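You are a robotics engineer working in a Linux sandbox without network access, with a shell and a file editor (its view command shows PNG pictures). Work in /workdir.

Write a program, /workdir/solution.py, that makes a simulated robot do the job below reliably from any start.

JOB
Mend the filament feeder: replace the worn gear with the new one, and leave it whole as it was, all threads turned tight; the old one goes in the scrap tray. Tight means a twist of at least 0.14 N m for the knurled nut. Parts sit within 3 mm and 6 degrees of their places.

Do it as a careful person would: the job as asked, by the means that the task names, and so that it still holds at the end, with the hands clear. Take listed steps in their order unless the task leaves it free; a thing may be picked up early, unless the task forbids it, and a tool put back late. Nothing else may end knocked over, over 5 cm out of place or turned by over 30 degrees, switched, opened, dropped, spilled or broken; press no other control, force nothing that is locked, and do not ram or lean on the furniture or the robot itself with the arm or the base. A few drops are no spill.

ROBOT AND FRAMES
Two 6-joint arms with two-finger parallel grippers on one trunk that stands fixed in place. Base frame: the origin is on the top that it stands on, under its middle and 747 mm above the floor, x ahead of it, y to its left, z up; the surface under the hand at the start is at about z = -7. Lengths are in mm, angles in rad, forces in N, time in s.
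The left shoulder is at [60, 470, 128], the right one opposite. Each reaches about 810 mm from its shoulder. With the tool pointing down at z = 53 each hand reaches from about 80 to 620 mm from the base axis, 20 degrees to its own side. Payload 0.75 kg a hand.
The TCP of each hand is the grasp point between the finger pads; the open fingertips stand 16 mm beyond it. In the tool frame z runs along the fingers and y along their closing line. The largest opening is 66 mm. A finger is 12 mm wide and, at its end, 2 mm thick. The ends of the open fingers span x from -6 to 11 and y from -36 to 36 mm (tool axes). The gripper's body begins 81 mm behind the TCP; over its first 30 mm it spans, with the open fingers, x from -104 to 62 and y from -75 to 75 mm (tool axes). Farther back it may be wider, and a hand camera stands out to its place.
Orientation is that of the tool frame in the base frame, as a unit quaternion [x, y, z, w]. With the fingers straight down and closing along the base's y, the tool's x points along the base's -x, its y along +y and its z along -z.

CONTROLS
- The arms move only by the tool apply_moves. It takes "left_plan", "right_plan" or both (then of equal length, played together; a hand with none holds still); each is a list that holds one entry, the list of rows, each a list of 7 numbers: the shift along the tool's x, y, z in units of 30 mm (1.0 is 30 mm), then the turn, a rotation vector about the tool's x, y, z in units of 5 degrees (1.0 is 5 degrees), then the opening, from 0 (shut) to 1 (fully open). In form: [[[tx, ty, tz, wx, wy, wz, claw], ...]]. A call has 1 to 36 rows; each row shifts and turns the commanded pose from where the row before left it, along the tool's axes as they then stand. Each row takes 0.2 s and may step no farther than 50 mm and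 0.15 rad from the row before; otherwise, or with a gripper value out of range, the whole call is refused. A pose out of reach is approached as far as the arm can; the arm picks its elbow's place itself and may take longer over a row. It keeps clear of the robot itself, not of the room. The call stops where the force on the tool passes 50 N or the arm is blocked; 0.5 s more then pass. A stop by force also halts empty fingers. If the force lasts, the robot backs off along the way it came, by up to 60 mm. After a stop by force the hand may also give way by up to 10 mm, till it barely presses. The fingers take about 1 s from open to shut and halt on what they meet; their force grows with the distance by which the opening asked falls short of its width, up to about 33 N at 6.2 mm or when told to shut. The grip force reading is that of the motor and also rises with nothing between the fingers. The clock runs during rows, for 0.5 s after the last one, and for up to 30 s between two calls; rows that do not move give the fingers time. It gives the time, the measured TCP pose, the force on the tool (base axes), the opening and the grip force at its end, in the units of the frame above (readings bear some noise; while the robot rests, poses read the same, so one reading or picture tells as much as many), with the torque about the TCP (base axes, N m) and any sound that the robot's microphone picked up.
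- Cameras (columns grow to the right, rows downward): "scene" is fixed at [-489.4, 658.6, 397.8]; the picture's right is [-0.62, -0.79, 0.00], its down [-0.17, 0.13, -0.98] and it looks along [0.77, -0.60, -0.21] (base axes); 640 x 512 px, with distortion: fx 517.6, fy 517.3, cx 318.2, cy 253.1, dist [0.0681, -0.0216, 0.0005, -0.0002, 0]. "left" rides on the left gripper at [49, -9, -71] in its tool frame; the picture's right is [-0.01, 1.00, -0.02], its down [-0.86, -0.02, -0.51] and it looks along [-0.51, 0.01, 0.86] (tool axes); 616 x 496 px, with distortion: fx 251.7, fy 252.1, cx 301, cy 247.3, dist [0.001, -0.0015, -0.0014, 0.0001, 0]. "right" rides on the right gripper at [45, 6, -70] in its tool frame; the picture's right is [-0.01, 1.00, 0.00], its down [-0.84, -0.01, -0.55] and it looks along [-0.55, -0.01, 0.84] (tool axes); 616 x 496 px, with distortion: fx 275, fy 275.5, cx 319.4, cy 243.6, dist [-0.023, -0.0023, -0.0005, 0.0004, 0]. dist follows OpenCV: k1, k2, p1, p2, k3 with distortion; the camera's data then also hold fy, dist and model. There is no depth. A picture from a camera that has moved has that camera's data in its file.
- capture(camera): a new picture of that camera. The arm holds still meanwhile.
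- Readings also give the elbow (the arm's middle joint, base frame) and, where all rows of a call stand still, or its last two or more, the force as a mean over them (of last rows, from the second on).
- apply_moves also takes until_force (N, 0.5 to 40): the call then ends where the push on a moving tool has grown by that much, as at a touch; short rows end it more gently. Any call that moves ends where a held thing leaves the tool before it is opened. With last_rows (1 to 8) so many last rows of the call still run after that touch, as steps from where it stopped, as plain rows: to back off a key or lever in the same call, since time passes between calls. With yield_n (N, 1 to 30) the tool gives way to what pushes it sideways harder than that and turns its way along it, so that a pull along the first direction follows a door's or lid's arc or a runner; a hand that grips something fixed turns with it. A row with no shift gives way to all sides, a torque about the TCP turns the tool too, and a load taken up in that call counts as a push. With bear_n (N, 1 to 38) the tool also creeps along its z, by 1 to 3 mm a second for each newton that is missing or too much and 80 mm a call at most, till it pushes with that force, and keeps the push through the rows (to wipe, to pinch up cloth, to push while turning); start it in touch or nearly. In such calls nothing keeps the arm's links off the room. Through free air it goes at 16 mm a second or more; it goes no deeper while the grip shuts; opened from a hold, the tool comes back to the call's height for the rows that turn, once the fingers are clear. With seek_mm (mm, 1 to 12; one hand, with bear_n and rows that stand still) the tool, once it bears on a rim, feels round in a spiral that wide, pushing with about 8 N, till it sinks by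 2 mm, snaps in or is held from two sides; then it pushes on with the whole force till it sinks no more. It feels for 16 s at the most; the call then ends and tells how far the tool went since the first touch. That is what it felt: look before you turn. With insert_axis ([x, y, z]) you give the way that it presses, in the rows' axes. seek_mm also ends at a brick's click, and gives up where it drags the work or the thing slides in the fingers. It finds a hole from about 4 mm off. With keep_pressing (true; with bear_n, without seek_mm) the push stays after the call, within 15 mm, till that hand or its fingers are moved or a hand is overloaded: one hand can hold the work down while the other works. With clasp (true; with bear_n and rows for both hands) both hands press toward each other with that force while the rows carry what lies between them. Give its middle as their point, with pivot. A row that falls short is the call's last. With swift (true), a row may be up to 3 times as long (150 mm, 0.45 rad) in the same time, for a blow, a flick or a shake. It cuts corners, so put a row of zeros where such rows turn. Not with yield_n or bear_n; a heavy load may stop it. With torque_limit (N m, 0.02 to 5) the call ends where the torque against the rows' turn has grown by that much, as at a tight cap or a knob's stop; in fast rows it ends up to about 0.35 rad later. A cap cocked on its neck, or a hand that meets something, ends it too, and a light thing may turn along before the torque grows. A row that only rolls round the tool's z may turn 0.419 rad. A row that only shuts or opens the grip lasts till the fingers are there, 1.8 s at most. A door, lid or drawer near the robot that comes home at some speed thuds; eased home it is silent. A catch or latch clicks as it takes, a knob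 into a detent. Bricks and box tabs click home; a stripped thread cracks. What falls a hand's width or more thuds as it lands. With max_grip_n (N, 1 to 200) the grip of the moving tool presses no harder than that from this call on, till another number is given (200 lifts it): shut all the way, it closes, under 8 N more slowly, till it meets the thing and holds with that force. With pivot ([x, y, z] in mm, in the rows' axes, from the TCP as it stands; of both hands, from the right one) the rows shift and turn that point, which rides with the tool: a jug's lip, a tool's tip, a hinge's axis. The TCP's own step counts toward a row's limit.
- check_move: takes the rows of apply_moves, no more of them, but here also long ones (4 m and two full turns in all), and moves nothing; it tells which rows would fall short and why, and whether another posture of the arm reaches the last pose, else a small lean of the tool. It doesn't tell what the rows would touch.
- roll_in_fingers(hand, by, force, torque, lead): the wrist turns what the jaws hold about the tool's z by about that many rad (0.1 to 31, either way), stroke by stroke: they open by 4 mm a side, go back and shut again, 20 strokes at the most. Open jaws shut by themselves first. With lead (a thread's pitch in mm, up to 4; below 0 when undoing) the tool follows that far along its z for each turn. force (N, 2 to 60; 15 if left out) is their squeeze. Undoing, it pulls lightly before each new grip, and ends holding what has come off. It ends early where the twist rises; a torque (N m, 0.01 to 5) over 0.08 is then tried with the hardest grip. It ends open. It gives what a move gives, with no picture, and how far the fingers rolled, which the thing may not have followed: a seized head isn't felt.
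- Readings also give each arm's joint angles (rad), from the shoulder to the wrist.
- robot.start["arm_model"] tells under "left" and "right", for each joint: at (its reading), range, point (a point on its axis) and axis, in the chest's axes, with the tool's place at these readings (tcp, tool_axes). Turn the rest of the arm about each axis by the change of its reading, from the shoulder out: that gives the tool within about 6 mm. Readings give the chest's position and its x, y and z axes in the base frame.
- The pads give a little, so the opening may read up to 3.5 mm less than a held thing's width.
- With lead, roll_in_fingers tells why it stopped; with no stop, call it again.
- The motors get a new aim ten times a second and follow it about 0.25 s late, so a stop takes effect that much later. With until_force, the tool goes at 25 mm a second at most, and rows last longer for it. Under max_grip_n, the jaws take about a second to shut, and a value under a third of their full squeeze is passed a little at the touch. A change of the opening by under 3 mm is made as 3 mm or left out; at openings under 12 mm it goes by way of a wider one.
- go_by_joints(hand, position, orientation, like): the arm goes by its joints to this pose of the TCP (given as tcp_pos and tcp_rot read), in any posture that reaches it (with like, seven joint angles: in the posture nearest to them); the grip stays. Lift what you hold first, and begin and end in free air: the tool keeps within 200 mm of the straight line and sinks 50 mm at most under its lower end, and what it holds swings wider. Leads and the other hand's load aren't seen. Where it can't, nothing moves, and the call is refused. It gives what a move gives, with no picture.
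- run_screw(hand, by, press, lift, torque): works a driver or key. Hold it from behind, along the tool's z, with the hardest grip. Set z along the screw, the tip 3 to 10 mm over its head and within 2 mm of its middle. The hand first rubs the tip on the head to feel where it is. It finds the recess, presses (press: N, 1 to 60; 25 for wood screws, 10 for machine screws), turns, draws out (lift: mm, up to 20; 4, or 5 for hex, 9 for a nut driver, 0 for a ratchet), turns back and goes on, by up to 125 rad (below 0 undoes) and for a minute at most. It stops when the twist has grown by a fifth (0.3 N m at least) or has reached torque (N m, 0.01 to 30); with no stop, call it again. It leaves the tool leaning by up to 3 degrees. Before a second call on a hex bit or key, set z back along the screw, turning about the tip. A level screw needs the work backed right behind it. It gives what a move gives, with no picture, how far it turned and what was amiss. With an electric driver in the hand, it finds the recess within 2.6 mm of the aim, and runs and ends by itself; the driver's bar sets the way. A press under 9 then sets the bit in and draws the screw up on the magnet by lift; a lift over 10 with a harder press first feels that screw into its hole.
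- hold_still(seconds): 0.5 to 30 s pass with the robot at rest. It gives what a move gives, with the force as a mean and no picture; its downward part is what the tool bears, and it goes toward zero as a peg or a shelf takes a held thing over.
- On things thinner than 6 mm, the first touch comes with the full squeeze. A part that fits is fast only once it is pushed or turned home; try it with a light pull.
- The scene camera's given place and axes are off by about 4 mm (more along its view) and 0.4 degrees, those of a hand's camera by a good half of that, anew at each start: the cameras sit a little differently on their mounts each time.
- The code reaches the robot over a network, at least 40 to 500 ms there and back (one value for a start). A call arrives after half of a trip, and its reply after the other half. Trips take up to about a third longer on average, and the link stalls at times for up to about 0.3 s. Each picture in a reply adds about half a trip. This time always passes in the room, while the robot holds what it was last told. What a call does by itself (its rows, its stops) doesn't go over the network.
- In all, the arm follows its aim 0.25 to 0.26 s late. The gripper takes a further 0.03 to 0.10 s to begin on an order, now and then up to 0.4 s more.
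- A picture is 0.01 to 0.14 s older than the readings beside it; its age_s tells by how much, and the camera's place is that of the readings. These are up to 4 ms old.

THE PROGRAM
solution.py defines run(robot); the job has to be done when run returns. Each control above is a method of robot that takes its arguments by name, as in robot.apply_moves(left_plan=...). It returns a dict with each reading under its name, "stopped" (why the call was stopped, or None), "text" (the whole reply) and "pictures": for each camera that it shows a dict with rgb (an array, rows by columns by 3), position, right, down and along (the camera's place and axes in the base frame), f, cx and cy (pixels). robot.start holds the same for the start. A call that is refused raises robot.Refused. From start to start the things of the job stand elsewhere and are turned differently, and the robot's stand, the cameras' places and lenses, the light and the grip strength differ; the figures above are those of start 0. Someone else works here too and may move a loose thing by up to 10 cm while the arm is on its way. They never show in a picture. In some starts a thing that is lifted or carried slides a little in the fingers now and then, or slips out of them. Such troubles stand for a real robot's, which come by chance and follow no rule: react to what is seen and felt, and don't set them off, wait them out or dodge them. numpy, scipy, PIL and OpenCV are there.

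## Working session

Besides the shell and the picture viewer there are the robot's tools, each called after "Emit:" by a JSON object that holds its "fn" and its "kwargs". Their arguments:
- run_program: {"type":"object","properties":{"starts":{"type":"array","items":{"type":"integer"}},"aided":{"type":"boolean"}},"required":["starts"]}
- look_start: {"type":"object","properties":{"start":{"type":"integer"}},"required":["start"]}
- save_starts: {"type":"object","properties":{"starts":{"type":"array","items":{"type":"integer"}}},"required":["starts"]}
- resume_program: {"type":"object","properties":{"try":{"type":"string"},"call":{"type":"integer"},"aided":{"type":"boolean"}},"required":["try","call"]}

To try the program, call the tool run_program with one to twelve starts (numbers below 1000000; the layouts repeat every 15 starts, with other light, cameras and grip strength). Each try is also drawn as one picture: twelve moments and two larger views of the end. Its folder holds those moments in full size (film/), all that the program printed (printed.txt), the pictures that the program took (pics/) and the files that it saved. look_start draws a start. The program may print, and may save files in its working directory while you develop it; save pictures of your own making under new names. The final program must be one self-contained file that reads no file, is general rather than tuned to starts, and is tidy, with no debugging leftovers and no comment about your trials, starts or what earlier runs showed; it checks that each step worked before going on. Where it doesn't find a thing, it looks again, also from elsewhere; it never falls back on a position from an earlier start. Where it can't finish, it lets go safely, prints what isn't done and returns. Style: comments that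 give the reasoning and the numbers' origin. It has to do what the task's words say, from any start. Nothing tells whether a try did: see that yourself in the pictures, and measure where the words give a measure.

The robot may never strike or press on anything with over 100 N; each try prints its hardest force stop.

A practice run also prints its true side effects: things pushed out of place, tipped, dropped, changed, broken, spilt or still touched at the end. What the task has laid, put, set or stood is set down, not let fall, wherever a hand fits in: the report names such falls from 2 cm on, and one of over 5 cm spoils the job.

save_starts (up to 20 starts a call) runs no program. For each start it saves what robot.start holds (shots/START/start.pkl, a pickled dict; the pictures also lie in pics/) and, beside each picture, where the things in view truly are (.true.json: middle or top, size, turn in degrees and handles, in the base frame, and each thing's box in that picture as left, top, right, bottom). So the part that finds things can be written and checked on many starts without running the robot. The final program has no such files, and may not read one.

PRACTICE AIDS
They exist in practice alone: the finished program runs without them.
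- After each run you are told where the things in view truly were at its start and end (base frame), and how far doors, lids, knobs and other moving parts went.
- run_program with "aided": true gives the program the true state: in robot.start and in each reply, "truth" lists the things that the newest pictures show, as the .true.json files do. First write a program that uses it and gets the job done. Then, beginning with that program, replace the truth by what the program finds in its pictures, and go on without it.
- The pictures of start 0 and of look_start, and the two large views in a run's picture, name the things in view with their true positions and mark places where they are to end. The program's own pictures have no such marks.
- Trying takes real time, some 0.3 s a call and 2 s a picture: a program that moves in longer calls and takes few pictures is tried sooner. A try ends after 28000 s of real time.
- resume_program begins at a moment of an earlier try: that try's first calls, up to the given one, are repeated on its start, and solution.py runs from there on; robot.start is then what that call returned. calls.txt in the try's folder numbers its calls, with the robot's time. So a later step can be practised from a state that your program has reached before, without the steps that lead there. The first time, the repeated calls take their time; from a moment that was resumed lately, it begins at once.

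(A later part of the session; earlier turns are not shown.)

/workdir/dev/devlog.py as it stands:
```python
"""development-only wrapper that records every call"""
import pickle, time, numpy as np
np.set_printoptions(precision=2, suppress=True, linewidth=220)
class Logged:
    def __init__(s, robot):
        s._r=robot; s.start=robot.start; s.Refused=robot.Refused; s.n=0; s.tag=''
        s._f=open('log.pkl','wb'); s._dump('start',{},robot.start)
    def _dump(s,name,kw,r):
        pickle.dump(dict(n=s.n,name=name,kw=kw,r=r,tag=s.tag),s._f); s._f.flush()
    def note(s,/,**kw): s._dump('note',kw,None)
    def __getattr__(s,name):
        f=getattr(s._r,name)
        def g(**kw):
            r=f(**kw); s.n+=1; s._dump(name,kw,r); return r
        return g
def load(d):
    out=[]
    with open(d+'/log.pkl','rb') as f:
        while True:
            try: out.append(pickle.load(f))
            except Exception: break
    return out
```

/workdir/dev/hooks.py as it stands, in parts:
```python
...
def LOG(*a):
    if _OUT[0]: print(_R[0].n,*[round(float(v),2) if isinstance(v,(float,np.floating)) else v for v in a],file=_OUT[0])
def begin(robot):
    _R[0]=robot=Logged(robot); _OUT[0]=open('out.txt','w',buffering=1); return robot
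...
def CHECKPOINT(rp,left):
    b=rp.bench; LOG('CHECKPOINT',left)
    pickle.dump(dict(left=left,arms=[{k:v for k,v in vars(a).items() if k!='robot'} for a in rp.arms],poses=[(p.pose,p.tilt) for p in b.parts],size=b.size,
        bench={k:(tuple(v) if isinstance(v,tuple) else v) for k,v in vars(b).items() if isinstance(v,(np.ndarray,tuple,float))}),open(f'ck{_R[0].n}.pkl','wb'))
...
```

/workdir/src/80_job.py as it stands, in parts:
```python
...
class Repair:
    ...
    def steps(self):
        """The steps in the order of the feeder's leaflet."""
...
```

View /tmp/m215.png

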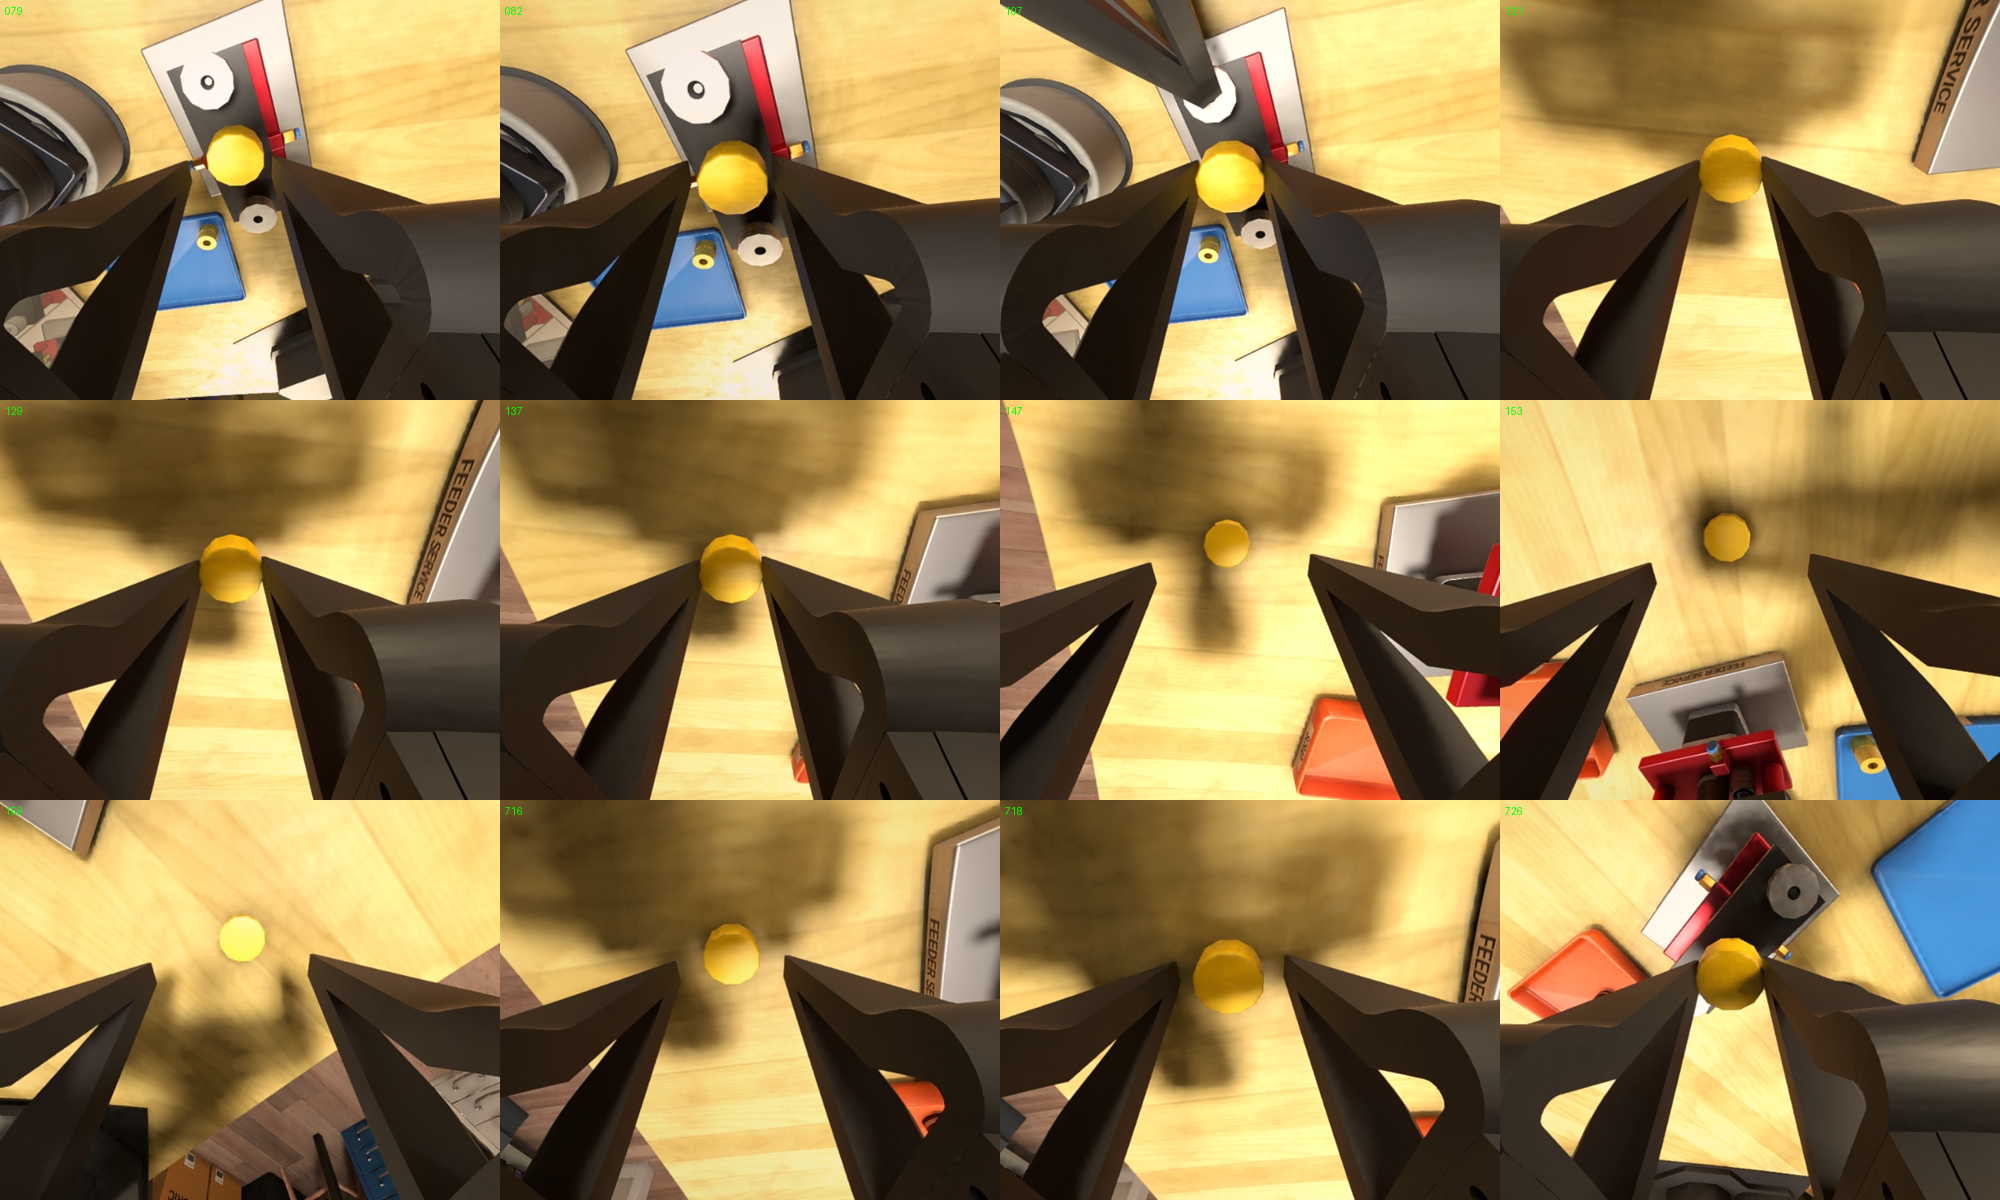

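```bash
cd /workdir && sed -n 95,425p solution.py
```

```text
    return np.array([np.cos(yaw), np.sin(yaw), 0.0])


# ---------------------------------------------------------------------------
# Shapes: sets of convex solids whose edges are matched to the pictures.
# ---------------------------------------------------------------------------

def unit(vectors):
    return vectors / norm(vectors, axis=-1, keepdims=True)


class Solid:
    """The convex body between two anticlockwise rings of corners, with points along its edges.

    The side edges of a smooth solid show only where they are its contour. A solid of
    weight 0 is not matched; it only hides what lies behind it."""

    def __init__(self, lower, upper, smooth=False, spacing=2.0, weight=1.0):
        self.lower, self.upper, self.style = lower, upper, (smooth, spacing, weight)
        up = unit(np.cross(upper[1] - upper[0], upper[2] - upper[1]))
        outward = unit(np.cross(np.roll(lower, -1, 0) - lower, upper - lower))
        rows = []

        def edge(start, end, face, other_face, contour_only):
            count = max(1, round(norm(end - start) / spacing))
            for share in (np.arange(count) + 0.5) / count:
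                rows.append([*start + share * (end - start), *unit(end - start), *face, *other_face,
                             contour_only, weight * norm(end - start) / count])

        for i in range(len(lower)):
            edge(upper[i - 1], upper[i], outward[i - 1], up, False)
            edge(lower[i - 1], lower[i], outward[i - 1], -up, False)
            edge(lower[i], upper[i], outward[i - 1], outward[i], smooth)
        rows = np.array(rows)
        self.points, self.tangents, self.face_a, self.face_b = (rows[:, k:k + 3] for k in (0, 3, 6, 9))
        self.smooth, self.lengths = rows[:, 12] > 0, rows[:, 13]
        self.normals = np.vstack([outward, up, -up])
        self.offsets = np.r_[(outward * lower).sum(1), upper[0] @ up, -lower[0] @ up]
        self.corners = np.vstack([lower, upper])

    def moved(self, frame):
        return Solid(apply(frame, self.lower), apply(frame, self.upper), *self.style)


def level(outline, z):
    return np.c_[outline, np.full(len(outline), z)]


def rectangle(length, width, x=0.0, y=0.0):
    return np.array([[1, 1], [-1, 1], [-1, -1], [1, -1]]) * [length / 2, width / 2] + [x, y]


def circle(radius, x=0.0, sides=24):
    angles = np.arange(sides) * 2 * np.pi / sides
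    return np.c_[x + radius * np.cos(angles), radius * np.sin(angles)]


def box(length, width, low, high, x=0.0, y=0.0, **more):
    outline = rectangle(length, width, x, y)
    return Solid(level(outline, low), level(outline, high), **more)


def drum(radius, low, high, x=0.0, **more):
    outline = circle(radius, x, 32 if radius > 7.5 else 16)
    return Solid(level(outline, low), level(outline, high), smooth=True, **more)


class Shape:
    def __init__(self, *solids):
        self.solids = solids
        for name in ("points", "tangents", "face_a", "face_b", "smooth", "lengths", "normals", "offsets", "corners"):
            setattr(self, name, np.concatenate([getattr(solid, name) for solid in solids]))
        self.first_face = np.cumsum([0] + [len(solid.offsets) for solid in solids[:-1]])

    def moved(self, frame):
        return Shape(*(solid.moved(frame) for solid in self.solids))

    def __add__(self, other):
        return Shape(*self.solids, *other.solids)

    def clearance(self, points):
        """How far each point is outside the solids, at the least."""
        return np.maximum.reduceat(points @ self.normals.T - self.offsets, self.first_face, axis=1).min(1)

    def room_for(self, other, frame):
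        """The gap to another shape at this pose, at the least. Either may point a corner at a face of the other."""
        return min(self.clearance(apply(frame, other.points)).min(),
                   other.clearance(apply(inverse(frame), self.corners)).min())

    def hides(self, eye, points, margin=-0.05):
        """Which points lie behind the solids, grown by the margin. Shrunk by a hair, none hides its own edges."""
        rays = eye - points
        reach = norm(rays, axis=1, keepdims=True)
        slope = (rays / reach) @ self.normals.T + 1e-12
        cross = (self.offsets + margin - points @ self.normals.T) / slope
        enter = np.maximum.reduceat(np.where(slope < 0, cross, 0), self.first_face, axis=1)
        leave = np.minimum.reduceat(np.where(slope > 0, cross, reach), self.first_face, axis=1)
        return (np.minimum(leave, reach) > np.maximum(enter, 0)).any(1)

    def edges_seen_from(self, eye):
        rays = eye - self.points
        a, b = (rays * self.face_a).sum(1) > 0, (rays * self.face_b).sum(1) > 0
        index = np.flatnonzero(np.where(self.smooth, a != b, a | b) & (self.lengths > 0))
        return index[~self.hides(eye, self.points[index])]


# ---------------------------------------------------------------------------
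# Vision: pictures, and fitting shapes to the edges in them.
# ---------------------------------------------------------------------------

def camera_pose(picture):
    return pose_from_axes(picture["position"], [picture["right"], picture["down"], picture["along"]])


class View:
    """A picture, the pose of its camera, and a mask of the pixels that the hand hides."""

    def __init__(self, picture, camera):
        self.rgb = picture["rgb"]
        self.image = cv2.GaussianBlur(self.rgb.astype(np.float32), (0, 0), 0.6)
        self.size = np.array(self.rgb.shape[1::-1])
        self.focal = np.array([picture["f"], picture.get("fy", picture["f"])])
        self.middle = np.array([picture["cx"], picture["cy"]])
        self.distortion = np.array(picture.get("dist", np.zeros(5)), float)
        self.camera = camera
        self.hidden = np.zeros(self.rgb.shape[:2], bool)

    def pixels(self, points):
        seen = apply(inverse(self.camera), points)
        depth = np.maximum(seen[..., 2], 1.0)
        x, y = seen[..., 0] / depth, seen[..., 1] / depth
        k1, k2, p1, p2, k3 = self.distortion
        r = x * x + y * y
        radial = r * (k1 + r * (k2 + r * k3))
        bend = np.stack([x * radial + 2 * p1 * x * y + p2 * (r + 2 * x * x),
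                         y * radial + 2 * p2 * x * y + p1 * (r + 2 * y * y)], -1)
        # The polynomial runs wild beyond the picture's corners, which lie at r < 3.
        return (np.stack([x, y], -1) + bend * (r < 3.5)[..., None]) * self.focal + self.middle

    def on_level(self, pixels, z):
        """Where the pixels' rays meet the height z."""
        matrix = np.array([[self.focal[0], 0, self.middle[0]], [0, self.focal[1], self.middle[1]], [0, 0, 1]])
        flat = cv2.undistortPoints(np.asarray(pixels, float).reshape(-1, 1, 2), matrix, self.distortion)[:, 0]
        rays = np.c_[flat, np.ones(len(flat))] @ self.camera[:3, :3].T
        return self.camera[:3, 3] + rays * (z - self.camera[2, 3]) / np.minimum(rays[:, 2:], -1e-3)

    def shows(self, pixels):
        inside = np.clip(pixels, 3, self.size - 4)
        return (inside == pixels).all(-1) & ~self.hidden[inside[..., 1].astype(int), inside[..., 0].astype(int)]

    def colours(self, pixels):
        grid = np.asarray(pixels, np.float32).reshape(len(pixels), -1, 2)
        found = cv2.remap(self.image, grid[..., 0], grid[..., 1], cv2.INTER_CUBIC, borderMode=cv2.BORDER_REPLICATE)
        return found.reshape(*pixels.shape[:-1], 3)

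    def outline(self, shape, frame, grow=3):
        """The pixels that a shape covers."""
        mask = np.zeros(self.hidden.shape, np.uint8)
        for solid in shape.solids:
            corners = np.round(self.pixels(apply(frame, solid.corners))).clip(-9999, 9999)
            cv2.fillConvexPoly(mask, cv2.convexHull(corners.astype(np.int32)), 1)
        return cv2.dilate(mask, np.ones((2 * grow + 1,) * 2, np.uint8)) > 0

    def masked(self, mask):
        other = copy.copy(self)
        vars(other).pop("edge_maps", None)
        other.hidden = self.hidden | mask
        return other

    def without(self, shape, frame):
        """The same view with this shape's pixels counted as hidden too."""
        return self.masked(self.outline(shape, frame))

    def without_edges(self, shape, frame):
        """Hides only the shape's edges, so that what lies on it can still be found."""
        edges, mask = Edges(self, shape, frame), np.zeros(self.hidden.shape, np.uint8)
        along = 2 * edges.normals[:, ::-1] * [1, -1]
        dashes = np.stack([edges.pixels - along, edges.pixels + along], 1)
        cv2.polylines(mask, dashes.round().astype(np.int32), False, 1, 3)
        return self.masked(mask > 0)

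    def edge_maps(self):
        """For eight directions, how clearly the colour changes along that direction rather than across it."""
        dx, dy = cv2.Sobel(self.image, -1, 1, 0) / 8, cv2.Sobel(self.image, -1, 0, 1) / 8
        slopes = [norm(dx * float(np.cos(a)) + dy * float(np.sin(a)), axis=2) for a in np.arange(8) * np.pi / 8]
        usable = np.pad(~self.hidden[4:-4, 4:-4], 4)
        return np.array([cv2.GaussianBlur(np.clip((slopes[k] - slopes[k - 4]) / 12, 0, 1) * usable, (0, 0), 1.5)
                         for k in range(8)])


class Edges:
    """The points of a shape's edges that a view should show, with their normals in the picture."""

    def __init__(self, view, shape, frame, hidden_too=False):
        index = shape.edges_seen_from(apply(inverse(frame), view.camera[:3, 3]))
        index = index[view.shows(view.pixels(apply(frame, shape.points[index]))) | hidden_too]
        self.view, self.points = view, shape.points[index]
        self.pixels = view.pixels(apply(frame, self.points))
        along = (view.pixels(apply(frame, self.points + 0.1 * shape.tangents[index])) - self.pixels) / 0.1 + 1e-9
        self.normals = unit(along[:, ::-1] * [1, -1])
        # Points under 3 px apart look at the same pixels, so they share one vote.
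        self.votes = np.minimum(1, norm(along, axis=1) * shape.lengths[index] / 3)

    def offsets(self, frame):
        return ((self.view.pixels(apply(frame, self.points)) - self.pixels) * self.normals).sum(1)

    def steps(self, reach):
        """Place and clearness (0 to 1) of the four strongest colour steps along each normal."""
        if not len(self.pixels):
            return np.zeros((0, 4)), np.zeros((0, 4))
        places = np.arange(-reach - 1, reach + 1.01, 0.5)
        line = self.pixels[:, None] + places[:, None] * self.normals[:, None]
        profile = sum(self.view.colours(line + side * self.normals[:, None, ::-1] * [1, -1]) for side in (-1, 0, 1)) / 3
        slope = norm(profile[:, 2:] - profile[:, :-2], axis=2)
        before, here, after = slope[:, :-2], slope[:, 1:-1], slope[:, 2:]
        peaks = np.where((here > before) & (here >= after), here, 0)
        places = places[2:-2] + np.clip(0.25 * (before - after) / np.minimum(before - 2 * here + after, -1e-6), -1, 1)
        best = np.argsort(-peaks, 1)[:, :4]
        # The cameras' grain alone gives slopes of up to about 3 grey levels a pixel.
        return np.take_along_axis(places, best, 1), np.clip((np.take_along_axis(peaks, best, 1) - 3) / 15, 0, 1)


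NEAR = ((8, 4), (5, 2), (3, 1.2), (3, 0.7))  # stages of a fit: search reach and tolerance, in pixels
FAR = ((20, 10), (14, 6)) + NEAR


def fit(sightings, spread, stages=NEAR):
    """The parameters that lay the shapes' edges on edges in the pictures, and the support found for them.

    sightings(parameters) lists (view, shape, pose); the parameters are expected within spread of zero.
    Support is at most 0.77; a right fit gives 0.5 to 0.7, and chance some 0.2."""
    spread = np.asarray(spread, float)
    state, basis, support = np.zeros(len(spread)), np.eye(len(spread)), 0.0
    for reach, tolerance in stages:
        edges = [Edges(*sighting) for sighting in sightings(state * spread)]
        votes = np.concatenate([e.votes for e in edges])
        if votes.sum() < 5:
            return state * spread, 0.0
        places, clearness = (np.concatenate(part) for part in zip(*(e.steps(reach) for e in edges)))
        varied = [zip(edges, sightings((state + 1e-3 * b) * spread)) for b in basis]
        jacobian = 1e3 * np.transpose([np.concatenate([e.offsets(frame) for e, (_, _, frame) in v]) for v in varied])
        step = np.zeros(len(spread))
        for _ in range(6):
            pull = clearness * np.exp(-0.5 * ((places - (jacobian @ step)[:, None]) / tolerance) ** 2) + 1e-12
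            trust = votes * pull.sum(1) / (pull.sum(1) + 0.3)
            weighted = jacobian.T * trust / (2 * tolerance) ** 2
            wanted = (pull * places).sum(1) / pull.sum(1)
            step = np.linalg.solve(weighted @ jacobian + basis, weighted @ wanted - state)
        state, support = state + step, trust.sum() / votes.sum()
    return state * spread, support


def fit_pose(views, shape, frame, spread, stages=NEAR):
    """Fit one shape; spread is given as shifts and turns in the shape's own axes."""
    step, support = fit(lambda x: [(view, shape, frame @ nudge(x)) for view in views], spread, stages)
    return frame @ nudge(step), support


def search(view, shape, frame, reach, yaws=(0.0,), allowed=None):
    """Slide the shape over the level, up to reach mm each way and at these turns; gives the best pose and its match.

    allowed(places) may tell which places are worth a try."""
    stride = 2 * norm(apply(frame, shape.corners.mean(0)) - view.camera[:3, 3]) / view.focal[0]  # two pixels
    ticks = np.arange(-np.ceil(reach / stride), np.ceil(reach / stride) + 1) * stride
    shifts = level(np.reshape(np.meshgrid(ticks, ticks), (2, -1)).T, 0)
    if allowed:
        shifts = shifts[allowed(frame[:3, 3] + shifts)]
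    best = frame, 0.0
    for yaw in yaws if len(shifts) else ():
        turned = frame @ upright([0, 0, 0], yaw)
        edges = Edges(view, shape, turned, hidden_too=True)
        directions = np.round(np.arctan2(edges.normals[:, 1], edges.normals[:, 0]) * 8 / np.pi).astype(int) % 8
        for batch in np.array_split(shifts, 1 + len(shifts) // 1000):
            pixels = view.pixels(apply(turned, edges.points) + batch[:, None]).clip(0, view.size - 1)
            columns, rows = np.moveaxis(pixels.round().astype(int), -1, 0)
            scores = view.edge_maps[directions, rows, columns] @ edges.votes / (edges.votes.sum() + 1)
            if scores.max() > best[1]:
                best = shifted(turned, batch[scores.argmax()]), scores.max()
    return best


# ---------------------------------------------------------------------------
# Models. All sizes were measured from hand-camera pictures, to about 0.3 mm.
# ---------------------------------------------------------------------------

FULL_OPENING = 66.0
TIP = 16.0  # the fingertips stand this far beyond the TCP
TIP_MIDDLE = [3.2, 0, TIP]


@functools.lru_cache(maxsize=None)
def fingers(opening, length):
    """The last so many mm of both fingers, in the tool frame."""
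    end = TIP - 0.7  # the rounded tip looks this much shorter
    at_tip = np.array([-1.8, 8.3, 0.0, 1.1])  # x from, x to, inner face, outer face
    flare = np.array([-0.353, 0.189, 0.095, 0.463])  # their change for each mm back from the tip

    def section(side, back):
        x0, x1, inner, outer = at_tip + back * flare
        return level(rectangle(x1 - x0, outer - inner, (x0 + x1) / 2, side * (opening + inner + outer) / 2), end - back)

    shape = Shape(*(Solid(section(side, length), section(side, 0), spacing=length / 20) for side in (1, -1)))
    shape.lengths[shape.points[:, 2] < end - length + 0.01] = 0  # the cut is no real edge
    return shape


# The hand behind the fingers: their rail, the camera, a bracket opposite that, and the wrist.
HOUSING = Shape(box(48, 152, -115, -74, spacing=16), box(42, 44, -92, -60, x=43, spacing=16),
                box(96, 52, -165, -98, x=-72, spacing=16), box(70, 70, -240, -115, spacing=30))
# The robot's trunk: a round foot, and a pole that leans backwards.
TRUNK = Shape(drum(60, -15, 100), Solid(level(circle(30), 100), level(circle(30, -100), 500)))
POLE = np.array([-30.0, 0.0])  # at the height of a working hand

SHAFT, STUD = 2.0, 38.0  # x of the motor's shaft and of the two studs
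SHAFT_TOP, STUD_TOP = 97.3, 92.4
FOOT = (129.0, 99.0, 13.0)
LEAFLET = 265.0  # its height; it is the tallest thing on the table


def feeder_body():
    """Origin: the middle of the foot, on the table. x runs along the cover, away from the idler."""
    solids = [box(*FOOT[:2], 0, FOOT[2]), box(42, 42, 13, 47, x=SHAFT, weight=0), box(93, 53, 47.3, 54),  # motor, plate
              drum(3.7, 54, SHAFT_TOP, x=SHAFT), drum(8.2, 54, 66.9, x=-18.6), drum(2.2, 66, 69.8, x=-18.6)]  # idler
    for side in (1, -1):
        across = pose([-10, 0, 58], turn([-side * np.pi / 2, 0, 0]))
        solids += [drum(6.8, 54, 76, x=side * STUD, weight=0.5), drum(2.3, 76, STUD_TOP, x=side * STUD),  # pillar
                   box(9.3, 12, 54, 62.8, x=-10, y=side * 20.5),  # filament guide, with its tube and cap
                   drum(3.7, 26.5, 35, weight=0).moved(across), drum(3.3, 35, 37.8).moved(across)]
    return Shape(*solids)
```

```bash
cd /workdir && sed -n 100,150p runs/055_start215/calls.txt | tr '\n' ';'; echo; cat dev/build.sh; ls dev src; cat dev/ed.py; cat dev/final.py | head -60
```

```text
100 242.2 s apply_moves;101 245.1 s apply_moves;102 245.4 s capture;103 247.3 s apply_moves;104 248.8 s apply_moves;105 251.9 s apply_moves;106 253.5 s apply_moves;107 257.9 s apply_moves;108 260.7 s apply_moves;109 261.0 s capture;110 262.9 s apply_moves;111 264.5 s apply_moves;112 266.9 s apply_moves;113 268.5 s apply_moves;114 270.9 s apply_moves;115 272.1 s apply_moves;116 275.5 s apply_moves;117 278.1 s apply_moves;118 278.4 s capture;119 280.8 s apply_moves;120 284.2 s apply_moves;121 287.5 s apply_moves;122 290.1 s apply_moves;123 290.4 s capture;124 292.7 s apply_moves;125 300.5 s apply_moves;126 303.9 s apply_moves;127 306.7 s apply_moves;128 307.0 s capture;129 310.3 s apply_moves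;130 316.5 s apply_moves;131 319.4 s apply_moves;132 319.7 s capture;133 322.0 s apply_moves;134 324.0 s apply_moves;135 327.1 s apply_moves;136 327.4 s capture;137 329.3 s apply_moves;138 330.7 s apply_moves;139 332.7 s apply_moves;140 334.7 s apply_moves;141 335.9 s apply_moves;142 336.9 s apply_moves;143 339.1 s apply_moves;144 339.4 s capture;145 341.7 s apply_moves;146 343.7 s apply_moves;147 345.1 s apply_moves;148 346.9 s apply_moves;149 347.2 s capture;150 350.9 s apply_moves;
#!/bin/bash
# dev build: sources + logging wrapper.  usage: dev/build.sh dev/main.py
cd /workdir; (cat src/*.py; echo; cat dev/devlog.py dev/hooks.py $1; echo; echo "run=guarded(run)") > solution.py; python -m pyflakes solution.py 2>/dev/null | grep -v "imported but\|redefinition"; python -c "import ast;ast.parse(open('solution.py').read())"
dev:
__pycache__
base0.py
build.sh
cal1.py
cal2.py
cal3.py
cal4.py
cal5.py
cal6.py
cal7.py
cal8.py
cov1.py
cov2.py
devlog.py
ed.py
exp_c.py
exp_el.py
exp_k.py
exp_s.py
ff.py
final.py
final_v1.py
fmove.py
fr1.py
fr2.py
fr3.py
fr4.py
h4.py
h5.py
head.txt
hold1.py
hold2.py
hold3.py
hold4.py
hooks.py
inject.py
inject2.py
inject3.py
k2.py
k3.py
k4.py
kin0.py
kp.py
last.sh
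layouts.py
lead.py
lean1.py
lib.py
look1.py
m_survey.py
map1.py
meas.py
meas2.py
mkresume.sh
mont.py
old_80_job.py
plan1.py
plan4.py
play1.py
play2.py
s1.py
stats.py
sum.py
t_collect.py
t_hand.py
tight.py
tip1.py
tip2.py
tr.py
tray1.py
unused.py
v0.py
viz.py
xbase.py

src:
10_geom.py
20_shapes.py
30_vision.py
35_models.py
40_arm.py
45_calibration.py
50_bench.py
60_survey.py
70_grasps.py
80_job.py
class F:
    def __init__(s,name):
        import glob; s.p=glob.glob(f'/workdir/src/{name}*.py')[0]; s.s=open(s.p).read()
    def __enter__(s): return s
    def __exit__(s,t,*a):
        if t is None: open(s.p,'w').write(s.s)
    def rep(s,a,b):
        assert s.s.count(a)>=1,a
        s.s=s.s.replace(a,b)
    def span(s,a,b,new):
        i=s.s.index(a); j=s.s.index(b,i+1) if b else len(s.s); s.s=s.s[:i]+new+s.s[j:]
# builds the tidy solution from src/
import glob,re,ast
s=open('/workdir/dev/head.txt').read()+''.join(open(f).read() for f in sorted(glob.glob('/workdir/src/*.py')))
s='\n'.join(l for l in s.split('\n') if not re.match(r'\s*(LOG\w*\(|CHECKPOINT\(|robot = BEGIN)',l)).rstrip()+'\n'
ast.parse(s); assert not re.search(r'LOG|BEGIN|CHECKPOINT|traceback|pickle|truth|open\(',s)
open('/workdir/solution.py','w').write(s)
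print(len(s.split('\n')),'lines; long:',[(i+1,len(l)) for i,l in enumerate(s.split('\n')) if len(l)>120])
```

```bash
cd /workdir && cat src/40_arm.py; cat dev/devlog.py; cat dev/hooks.py | head -80
```

```text
# ---------------------------------------------------------------------------
# An arm: its kinematics, and moves that allow for the friction in its joints.
# ---------------------------------------------------------------------------

class Trouble(Exception):
    """A step that did not work and that its own retries could not put right."""


class Slip(Exception):
    """What the fingers held has left them."""


JOINTS = [0, 1, 3, 4, 5, 6]  # the third of the seven readings belongs to no joint
# A joint stays put until its aim leads it by about this much (half the measured width of its hysteresis loop).
PLAY = np.array([1.5, 11.5, 5.0, 2.0, 2.0, 1.0]) / 1000
SAG = np.array([0, 5, -2, 0, 5, 0]) / 1000  # where the joints come to rest, beyond their command
# The joints' torque in N mm for each rad of lead, measured by pressing on the table.
STIFFNESS = np.array([100, 310, 305, 55, 107, 10]) * 1000
HAND = 200.0  # from the wrist to the TCP
REACH = 588.0  # from the shoulder to the wrist; the arm is straight, and hard to steer, at 606
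STRAIGHT = 0.2  # the elbow's angle then
MAX_ROWS = 36
LOST = 10.0  # the doubt about the aim after a stop: (5 mrad)^2, in units of what one move tells, (1.5 mrad)^2
TIPS = pose([0, 0, TIP])


class Arm:
    def __init__(self, robot, side):
        self.robot, self.side = robot, side
        model, chest = robot.start["arm_model"][side], np.array(robot.start["chest position"])
        self.zero = np.array(model["at"])[JOINTS]
        self.limits = np.array(model["range"])[JOINTS]
        self.pivots = np.array(model["point"])[JOINTS] + chest
        self.axes = np.array(model["axis"])[JOINTS]
        self.axes /= norm(self.axes, axis=1, keepdims=True)
        self.tool_at_zero = pose_from_axes(model["tcp"] + chest, model["tool_axes"])
        self.sense = np.sign(self.axes[0, 2])  # the left arm counts its waist and rolls the other way
        self.shoulder = self.pivots[1]
        self.own = np.sign(self.shoulder[1])  # the sign of y on this arm's side
        self.offsets = np.zeros(6)  # true minus read joint angles, found by calibration
        self.claw, self.held_width, self.heard, self.parked = FULL_OPENING, None, "", False
        self.take_in(robot.start)
        # Rows are steps from the last command. The aim is where that would take the joints if nothing held them.
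        self.aim = self.joints.copy()
        self.doubt = np.full(6, LOST)
        self.given_mount = inverse(self.chain(self.joints)[0]) @ camera_pose(robot.start["pictures"][side])
        self.mount = self.given_mount

    def chain(self, joints):
        """The tool's pose and its Jacobian."""
        frame, axes, pivots = np.eye(4), [], []
        for axis, pivot, angle in zip(self.axes, self.pivots, joints - self.zero):
            axes.append(frame[:3, :3] @ axis)
            pivots.append(apply(frame, pivot))
            rotation = turn(axis * angle)
            frame = frame @ pose(pivot - rotation @ pivot, rotation)
        tool = frame @ self.tool_at_zero
        return tool, np.vstack([np.cross(axes, tool[:3, 3] - pivots).T, np.transpose(axes)])

    def azimuth(self, place):
        return np.arctan2(place[1] - self.shoulder[1], place[0] - self.shoulder[0])

    def stretch(self, frame):
        return norm(apply(frame, [0, 0, -HAND]) - self.shoulder)

    def solve(self, goal, near=None):
        """The readings at which the tool truly has this pose, or None if it is out of reach."""
        if near is None:
            out = self.azimuth(goal[:3, 3])
            lean = np.arctan2(goal[:3, 2] @ heading(out), -goal[2, 2])
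            righted = turn(np.cross(UP, heading(out)) * lean) @ goal[:3, :3]
            near = np.array([self.sense * out, 0.3, 1.5 + 0.5 * lean, 0, 1.3 - 1.5 * lean,
                             self.sense * wrap(out - yaw_of(righted))])
        joints = near + self.offsets
        lever = np.array([1, 1, 1, HAND, HAND, HAND])
        for _ in range(40):
            tool, jacobian = self.chain(joints)
            miss, jacobian = gap(tool, goal) * lever, jacobian * lever[:, None]
            if np.abs(miss).max() < 0.01:
                joints = joints - self.offsets
                inside = (joints > self.limits[:, 0] + 0.1) & (joints < self.limits[:, 1] - 0.05)
                return joints if inside.all() else None
            step = np.linalg.solve(jacobian.T @ jacobian + np.eye(6), jacobian.T @ miss)
            joints = joints + step * min(1, 0.4 / np.abs(step).max())
        return None

    def solve_leaning(self, frame, near):
        """The same for this place, with the fingers swung outward as far as it takes to reach it."""
        axis = np.cross(heading(self.azimuth(frame[:3, 3])), UP)
        for lean in np.arange(0, 0.9, 0.01):
            leaning = pose(frame[:3, 3], turn(axis * lean) @ frame[:3, :3])
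            joints = self.solve(leaning, near) if self.stretch(leaning) < REACH else None
            if joints is not None:
                return joints
        raise Trouble(f"the {self.side} arm can't reach {np.round(frame[:3, 3])}")

    def take_in(self, reply):
        """Keep a reply's readings. The angles are rounded to 1 mrad; the TCP reading refines them."""
        self.reply = reply
        joints = np.array(reply[self.side + "_joint angles"])[JOINTS]
        tool, jacobian = self.chain(joints)
        read = pose(reply[self.side + "_tcp_pos"], Rotation.from_quat(reply[self.side + "_tcp_rot"]).as_matrix())
        trust = 1 / np.array([0.1, 0.1, 0.1, 0.001, 0.001, 0.001])
        jacobian = jacobian * trust[:, None]
        self.joints = joints + np.linalg.solve(jacobian.T @ jacobian + np.eye(6) / 0.0004 ** 2,
                                               jacobian.T @ (gap(tool, read) * trust))
        self.opening = reply[self.side + "_opening"]
        self.force = np.array(reply[self.side + "_ft_force"])
        self.twist = -read[:3, 2] @ reply[self.side + "_wrist_torque"]

    @property
    def tool(self):
        return self.chain(self.joints + self.offsets)[0]

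    @property
    def heard_snap(self):
        """A push fit snaps as it goes home, and pops as it comes off."""
        return self.heard.rfind("snap") > self.heard.rfind("pop")

    def line(self, start, goal, stride):
        """Poses from start to goal: straight, or in an arc if that would pass close by the trunk.

        The hand turns the way that keeps its wrist off the end stop."""
        ends = [self.azimuth(f[:3, 3]) + wrap(yaw_of(f) - self.azimuth(f[:3, 3])) for f in (start, goal)]
        spin = ends[1] - ends[0]
        lean = turn_of(start[:3, :3].T @ turn([0, 0, -spin]) @ goal[:3, :3])
        count = int(np.ceil(max(norm(goal[:3, 3] - start[:3, 3]) / stride, (abs(spin) + norm(lean)) / 0.11, 1)))
        places = np.linspace(start[:3, 3], goal[:3, 3], count + 1)
        x, y = (places[:, :2] - POLE).T
        radius, angle = np.hypot(x, y), np.arctan2(y, x)
        if radius.min() < min(radius[0], radius[-1], 190) - 5:
            radius, angle = np.linspace(radius[0], radius[-1], count + 1), np.linspace(angle[0], angle[-1], count + 1)
            places[:, :2] = POLE + np.transpose(radius * [np.cos(angle), np.sin(angle)])
        return [pose(place, turn([0, 0, t * spin]) @ start[:3, :3] @ turn(t * lean))
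                for place, t in zip(places, np.linspace(0, 1, count + 1))][1:]

    def plan(self, goals, stride):
        path, start = [self.joints], self.tool
        for goal in goals:
            for frame in self.line(start, goal, stride):
                path.append(self.solve_leaning(frame, path[-1]))
            start = goal
        return path

    def rows_for(self, aims):
        frames = [self.chain(self.aim)[0]]
        for before, aim in zip([self.aim] + aims, aims):
            step = gap(frames[-1], self.chain(aim)[0])
            count = 1 + int(max(norm(step[:3]) / 45, norm(step[3:]) / 0.135))  # a row may take 50 mm and 0.15 rad
            frames += [self.chain(joints)[0] for joints in np.linspace(before, aim, count + 1)[1:]]
        return [self.row(step_of(inverse(a) @ b)) for a, b in zip(frames, frames[1:])]

    def row(self, step=(0, 0, 0, 0, 0, 0)):
        units = [30.0] * 3 + [np.radians(5)] * 3
        return [float(v) for v in np.divide(step, units)] + [float(self.claw / FULL_OPENING)]

    def play(self, rows, **options):
        """Run rows; tells whether all of them were carried out as given."""
        self.parked = False
        for first in range(0, len(rows), MAX_ROWS):
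            reply = self.robot.apply_moves(**{self.side + "_plan": [rows[first:first + MAX_ROWS]]}, **options)
            self.take_in(reply)
            self.heard += str(reply.get("heard", ""))
            cut_short = reply["stopped"] or any("approached as far" in key for key in reply)
            LOG_PLAY(self, reply)
            if cut_short:
                self.aim, self.doubt = self.joints + SAG, np.full(6, LOST)  # a stop takes the command back to the tool
            if self.held_width and self.opening < self.held_width - 5:
                self.held_width = None
                raise Slip
            if cut_short:
                return False
        return True

    def move(self, *goals, stride=30.0, exact=False, blockable=False, **options):
        """Go through the goals, stride mm a row; tells whether no stop cut that short.

        An exact move aims each joint ahead by its play, the way that it has to go."""
        path = self.plan(goals, stride)
        lead, aims, rest = self.aim - self.joints, [], self.joints
        for joints in path[1:]:
            moving = np.abs(joints - rest) > 0.0006
            lead, rest = np.where(moving, np.sign(joints - rest) * PLAY, lead), np.where(moving, joints, rest)
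            aims.append(joints + lead.clip(-PLAY, PLAY) * exact)
        if not self.aim_at(*aims, **options):
            return False
        if not blockable or abs(self.miss(goals[-1])[2]) < 2:
            self.learn_aim(path[0], slowly=exact)
        return True

    def learn_aim(self, before, slowly=True, shaken=False):
        """Correct the aim after a move in free air, by a Kalman filter for each joint.

        A joint that slid slowly along trails by its whole play, a shaken one by nothing, and none by much more."""
        moved, lead = self.joints - before, self.aim - self.joints
        self.doubt = self.doubt + 5 * norm(moved[:5]) + 0.2
        gain = (slowly & (np.abs(moved) > 0.0015) | shaken) * self.doubt / (self.doubt + 1)
        lead += gain * (np.where(shaken, 0, np.sign(moved) * PLAY) - lead)
        self.aim, self.doubt = self.joints + lead.clip(-PLAY - 0.003, PLAY + 0.003), self.doubt * (1 - gain)

    def swing_to(self, joints):
        """Go by the joints, where a straight line would take the wrist through its dead point."""
        tool, self.parked = self.chain(joints)[0], False
        self.take_in(self.robot.go_by_joints(hand=self.side, position=tool[:3, 3].tolist(),
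                                             orientation=Rotation.from_matrix(tool[:3, :3]).as_quat().tolist(),
                                             like=np.insert(joints, 2, 0).tolist()))
        self.aim, self.doubt = self.joints + (joints + SAG - self.joints).clip(-PLAY, PLAY), np.full(6, LOST)
        LOG('  swung', self.joints, joints, self.reply['stopped'])

    def bend(self):
        """Drawn in, a straight elbow may fold backward and jam. Swung down at full stretch, it bends the right way."""
        waist, shoulder, elbow, *wrist = self.joints
        for lift, bend in ((0.2, 0), (0, 0), (-0.04, 0.25)):  # 120 mm up, down again, and in
            # The upper arm and the forearm are alike, so the shoulder makes up for half of the elbow's change.
            self.swing_to(np.r_[waist, shoulder - lift + (elbow - STRAIGHT - bend) / 2, STRAIGHT + bend, wrist])
        LOG('  bent', self.joints, self.tool[:3, 3])

    def rise(self, by, stride=5.0, **options):
        self.move(shifted(self.tool, by * UP), stride=stride, exact=True, **options)

    def lower(self, goal, force=9.0):
        """Go down to the goal, or until something is in the way; gives the height that is left.

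        The joints' friction alone can stop a move, so a stop counts only if a second go gets no farther."""
        if self.tool[2, 3] - goal[2, 3] > 26:
            self.move(shifted(goal, 18 * UP), stride=5.0, exact=True, until_force=force + 3)
        for _ in range(6):
            before = self.tool[2, 3]
            arrived = self.move(goal, stride=2.0, exact=True, blockable=True, until_force=force)
            if arrived or before - self.tool[2, 3] < 1.5:
                break
        return self.tool[2, 3] - goal[2, 3]

    def lead_for(self, force):
        """How far the aim has to lead for the fingertips to press with this force, friction included."""
        tool, jacobian = self.chain(self.joints + self.offsets)
        lead = jacobian.T @ np.r_[force, np.cross(tool[:3, 2] * TIP, force)] / STIFFNESS
        return lead + (3 * lead).clip(-PLAY, PLAY)

    def press(self, force, at=None):
        """Press or pull on something fixed, where the fingertips are or else at the given pose's place.

        A command that just lay beyond the thing would also drag it sideways."""
        drift = np.zeros(6) if at is None else self.miss(at) * [1, 1, 0, 0, 0, 0]
        back = np.linalg.solve(self.chain(self.joints)[1], drift)
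        self.aim_at(*np.linspace(self.aim, self.joints + back + self.lead_for(force), 5)[1:])

    def aim_at(self, *aims, **options):
        rows, self.aim = self.rows_for(list(aims)), aims[-1]
        return self.play(rows, **options)

    def relax(self):
        """Aim each joint at the middle of its play: the arm then neither presses nor creeps when it is shaken."""
        self.aim_at(self.joints)

    def miss(self, goal):
        return gap(self.tool @ TIPS, goal @ TIPS)

    def wrist_step(self, x, y, yaw):
        """The step of the joints that shifts and turns the fingertips by this little, using the wrist alone."""
        tool, jacobian = self.chain(self.joints + self.offsets)
        sideways = jacobian[:2, 3:] + np.cross(jacobian[3:, 3:].T, tool[:3, 2] * TIP).T[:2]
        return np.r_[0, 0, 0, np.linalg.solve(np.vstack([sideways, jacobian[5, 3:]]), [x, y, yaw])]

    def trim(self, miss):
        """Take out a small sideways miss with the wrist. A dying wiggle frees it from its friction."""
        before, step, shaken = self.joints, self.wrist_step(*miss[[0, 1, 5]]), np.array([0, 0, 0, 1, 1, 0], bool)
        self.aim_at(*(before + step + shaken * mrad / 1000 for mrad in (7, -6, 5, -4, 3, 0)))
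        self.learn_aim(before, shaken=shaken)

    def settle(self, goal, within=0.5, height=1.2):
        """Correct until the fingertips are at the goal, sideways and in height; the bounds widen as the tries go on.

        The big joints move in jerks of about a millimetre, so the last 3.5 mm are left to the wrist."""
        trimmed, unloaded = False, self.force[2]
        for slack in np.linspace(1, 2, 12):
            miss = self.miss(goal)
            held_up = miss[2] < 0 and self.force[2] > unloaded + 12
            if not held_up and (norm(miss[:2]) > 3.5 or abs(miss[2]) > height * slack or norm(miss[3:]) > 0.03 * slack):
                self.move(goal, stride=0.7, exact=True)
                trimmed = False
            elif trimmed and norm(miss[:2]) < within * slack or norm(miss[:2]) > 8:
                break
            else:
                self.trim(miss)
                trimmed = True
        LOG('    settle', round((slack - 1) * 11), self.miss(goal)[:3])

    @property
    def wrist(self):
        return self.sense * self.joints[5]

    def roll_to(self, wrist, stride=0.41, **options):
        """Turn the last joint alone; a positive turn tightens."""
        by = wrist - self.wrist
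        count = int(abs(by) / stride) + 1
        self.aim = self.aim + np.r_[0, 0, 0, 0, 0, self.sense * by]
        return self.play([self.row([0, 0, 0, 0, 0, by / count])] * count, **options)

    def inch_round(self):
        """Tighten by a small step; gives the twist as read, which includes the joint's own friction."""
        self.roll_to(self.wrist + 0.04)
        return self.twist

    def set_claw(self, opening):
        self.claw, self.held_width = min(opening, FULL_OPENING), None
        self.play([self.row()] * 2)

    def grip(self, width):
        """Shut the fingers; tells whether they hold something of this width. The pads give by up to 3.5 mm."""
        self.set_claw(0)
        if width - 4.5 < self.opening < width + 2.5:
            self.held_width = self.opening
        return self.held_width is not None

    def seek(self, goal):
        """Feel for a hole: press lightly and draw growing rings round the goal. Tells whether the hand sank."""
        height, angles = self.tool[2, 3], np.linspace(0, 2 * np.pi, 13)
        middle = self.joints + self.wrist_step(*self.miss(goal)[[0, 1, 5]]) + self.lead_for(-5 * UP)
        ring = np.array([self.wrist_step(np.cos(angle), np.sin(angle), np.sin(3 * angle) / 100) for angle in angles])
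        for radius in (1.0, 1.8, 2.6, 3.4):  # rubbing, the part trails the ring by a millimetre or so
            self.aim_at(middle, *(middle + radius * ring), middle)
            LOG('    ring', radius, height - self.tool[2, 3], self.miss(goal)[:2], self.force)
            if height - self.tool[2, 3] > 1.5:
                return True
        return False

    def view_of(self, picture, joints, opening):
        tool = self.chain(joints + self.offsets)[0]
        view = View(picture, tool @ self.mount)
        view.hidden = view.outline(fingers(round(opening), 75), tool)
        return view

    def shoot(self):
        return self.robot.capture(camera=self.side)["pictures"][self.side], self.joints, self.opening

    def look(self):
        return self.view_of(*self.shoot())

    def find_mount(self, pictures):
        """The camera's given place is some 2.5 mm off; the open fingers in its pictures tell the true one."""
        tool, shape = fingers_down([0, 0, 0], 0), fingers(FULL_OPENING, 40)
        views = [View(picture, tool @ self.given_mount) for picture in pictures]
        guess = pose(np.median([search(view, shape, tool, 8)[0][:3, 3] for view in views], 0), tool[:3, :3])
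        found, support = fit_pose(views, shape, guess, [4, 4, 4, 0.004, 0.004, 0.004], FAR)
        if support < 0.4:
            raise Trouble(f"the {self.side} camera does not show the fingers clearly")
        self.mount = inverse(found) @ views[0].camera


"""development-only wrapper that records every call"""
import pickle, time, numpy as np
np.set_printoptions(precision=2, suppress=True, linewidth=220)
class Logged:
    def __init__(s, robot):
        s._r=robot; s.start=robot.start; s.Refused=robot.Refused; s.n=0; s.tag=''
        s._f=open('log.pkl','wb'); s._dump('start',{},robot.start)
    def _dump(s,name,kw,r):
        pickle.dump(dict(n=s.n,name=name,kw=kw,r=r,tag=s.tag),s._f); s._f.flush()
    def note(s,/,**kw): s._dump('note',kw,None)
    def __getattr__(s,name):
        f=getattr(s._r,name)
        def g(**kw):
            r=f(**kw); s.n+=1; s._dump(name,kw,r); return r
        return g
def load(d):
    out=[]
    with open(d+'/log.pkl','rb') as f:
        while True:
            try: out.append(pickle.load(f))
            except Exception: break
    return out
import sys, traceback
_R=[None]; _OUT=[None]
def LOG(*a):
    if _OUT[0]: print(_R[0].n,*[round(float(v),2) if isinstance(v,(float,np.floating)) else v for v in a],file=_OUT[0])
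def begin(robot):
    _R[0]=robot=Logged(robot); _OUT[0]=open('out.txt','w',buffering=1); return robot
BEGIN=begin
def LOG_PLAY(a,r):
    st=r['stopped'] or ''; ex={k:v for k,v in r.items() if 'approached' in k or k=='heard'}
    if ex or st and not any(w in st for w in('as much as was asked','it sank')): LOG('    !',a.side,st[:110],ex)
def LOG_PLAN(part,plans):
    if not plans: return LOG('  no plan')
    c,a,t,b=min(plans,key=lambda p:p[0]); LOG('  plan',c,a.arm.side,a.pitch,round(np.degrees(a.turn)),round(np.degrees(b.turn)),t[:3,3],'t',a.arm.reply['time'])
def CHECKPOINT(rp,left):
    b=rp.bench; LOG('CHECKPOINT',left)
    pickle.dump(dict(left=left,arms=[{k:v for k,v in vars(a).items() if k!='robot'} for a in rp.arms],poses=[(p.pose,p.tilt) for p in b.parts],size=b.size,
        bench={k:(tuple(v) if isinstance(v,tuple) else v) for k,v in vars(b).items() if isinstance(v,(np.ndarray,tuple,float))}),open(f'ck{_R[0].n}.pkl','wb'))
def restore(robot,f):
    d=pickle.load(open('/workdir/runs/'+f,'rb')); rp=Repair.__new__(Repair); rp.grip=None; b=rp.bench=Bench(); b.resize(d['size']); rp.arms=[]
    for k,v in d['bench'].items(): setattr(b,k,Tray(*v) if 'tray' in k else v)
    for p,q in zip(b.parts,d['poses']): p.pose,p.tilt=q[0],{1:90,2:180}.get(q[1],q[1])
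    for v in d['arms']: a=Arm.__new__(Arm); vars(a).update(v); a.robot=robot; rp.arms.append(a)
    return rp,d['left']
def guarded(f):
    def g(robot):
        try: f(robot)
        except Exception: LOG('CRASH',traceback.format_exc()); print('CRASH')
    return g
```

```bash
cd /workdir && sed -n '/^def run/,$p' src/80_job.py; cat > dev/knob_only.py <<'E'
def run(robot):
    robot=begin(robot); rp=Repair(robot)
    for i,(name,step) in enumerate(rp.steps()):
        LOG('STEP',name); step(); CHECKPOINT(rp,i+1)
        if i==1: break
E
bash dev/build.sh dev/knob_only.py; tail -8 solution.py
```

```text
def run(robot):
    robot = BEGIN(robot)
    repair = Repair(robot)
    steps = list(repair.steps())
    try:
        while steps:
            steps[0][1]()
            steps.pop(0)
            CHECKPOINT(repair, len(steps))
    except (Trouble, robot.Refused) as trouble:
        LOG('TROUBLE', traceback.format_exc())
        print(f"Stopped: {trouble}. Not done: {'; '.join(name for name, _ in steps)}.")
    for arm in repair.arms:
        with contextlib.suppress(Trouble, Slip, robot.Refused):
            repair.let_go(arm)
        with contextlib.suppress(Trouble, robot.Refused):
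            park(arm)
    return g
def run(robot):
    robot=begin(robot); rp=Repair(robot)
    for i,(name,step) in enumerate(rp.steps()):
        LOG('STEP',name); step(); CHECKPOINT(rp,i+1)
        if i==1: break

run=guarded(run)
```

Emit:
{"fn": "run_program", "kwargs": {"starts": [215], "aided": true}}

```text
start 215: the program ran to its end; ended at 237 s after 101 calls; force stops 0; side effects: the hand isn't clear of ex knob; picture: runs/056_start215/film.png
truly, at the start (base frame, mm): feeder body middle [124.0, -91.0, 46.0], turned 64.0 degrees; idler bearing middle [116.0, -107.0, 58.0], turned 64.0 degrees; new gear middle [11.0, -158.0, 12.0], turned 90.0 degrees; feeder cover middle [124.0, -91.0, 77.0], turned 64.0 degrees; knurled nut middle [107.0, -124.0, 88.0], turned 173.0 degrees; knurled nut middle [140.0, -57.0, 87.0], turned 64.0 degrees; feed knob middle [125.0, -89.0, 91.0], turned 64.0 degrees; worn gear middle [125.0, -89.0, 61.0], turned 64.0 degrees; scrap tray top [231.0, 27.0, 3.0], turned 49.0 degrees; toy crab middle [326.0, 383.0, 11.0], turned 172.0 degrees; clicker case middle [417.0, 273.0, 9.0], turned 109.0 degrees
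truly, at the end (base frame, mm): feeder body middle [124.0, -92.0, 46.0], turned 64.0 degrees; idler bearing middle [116.0, -108.0, 58.0], turned 64.0 degrees; new gear middle [11.0, -158.0, 12.0], turned 90.0 degrees; feeder cover middle [124.0, -92.0, 77.0], turned 64.0 degrees; knurled nut middle [108.0, -126.0, 88.0], turned 173.0 degrees; knurled nut middle [140.0, -59.0, 87.0], turned 64.0 degrees; feed knob middle [271.0, -126.0, 6.0], turned -102.0 degrees; worn gear middle [125.0, -90.0, 61.0], turned 64.0 degrees; scrap tray top [231.0, 27.0, 3.0], turned 49.0 degrees; scrap tray middle [231.0, 27.0, 9.0], turned 49.0 degrees; toy crab middle [326.0, 383.0, 11.0], turned 172.0 degrees; parts tray middle [-68.0, -170.0, 3.0], turned 56.0 degrees; clicker case middle [417.0, 273.0, 9.0], turned 109.0 degrees
```

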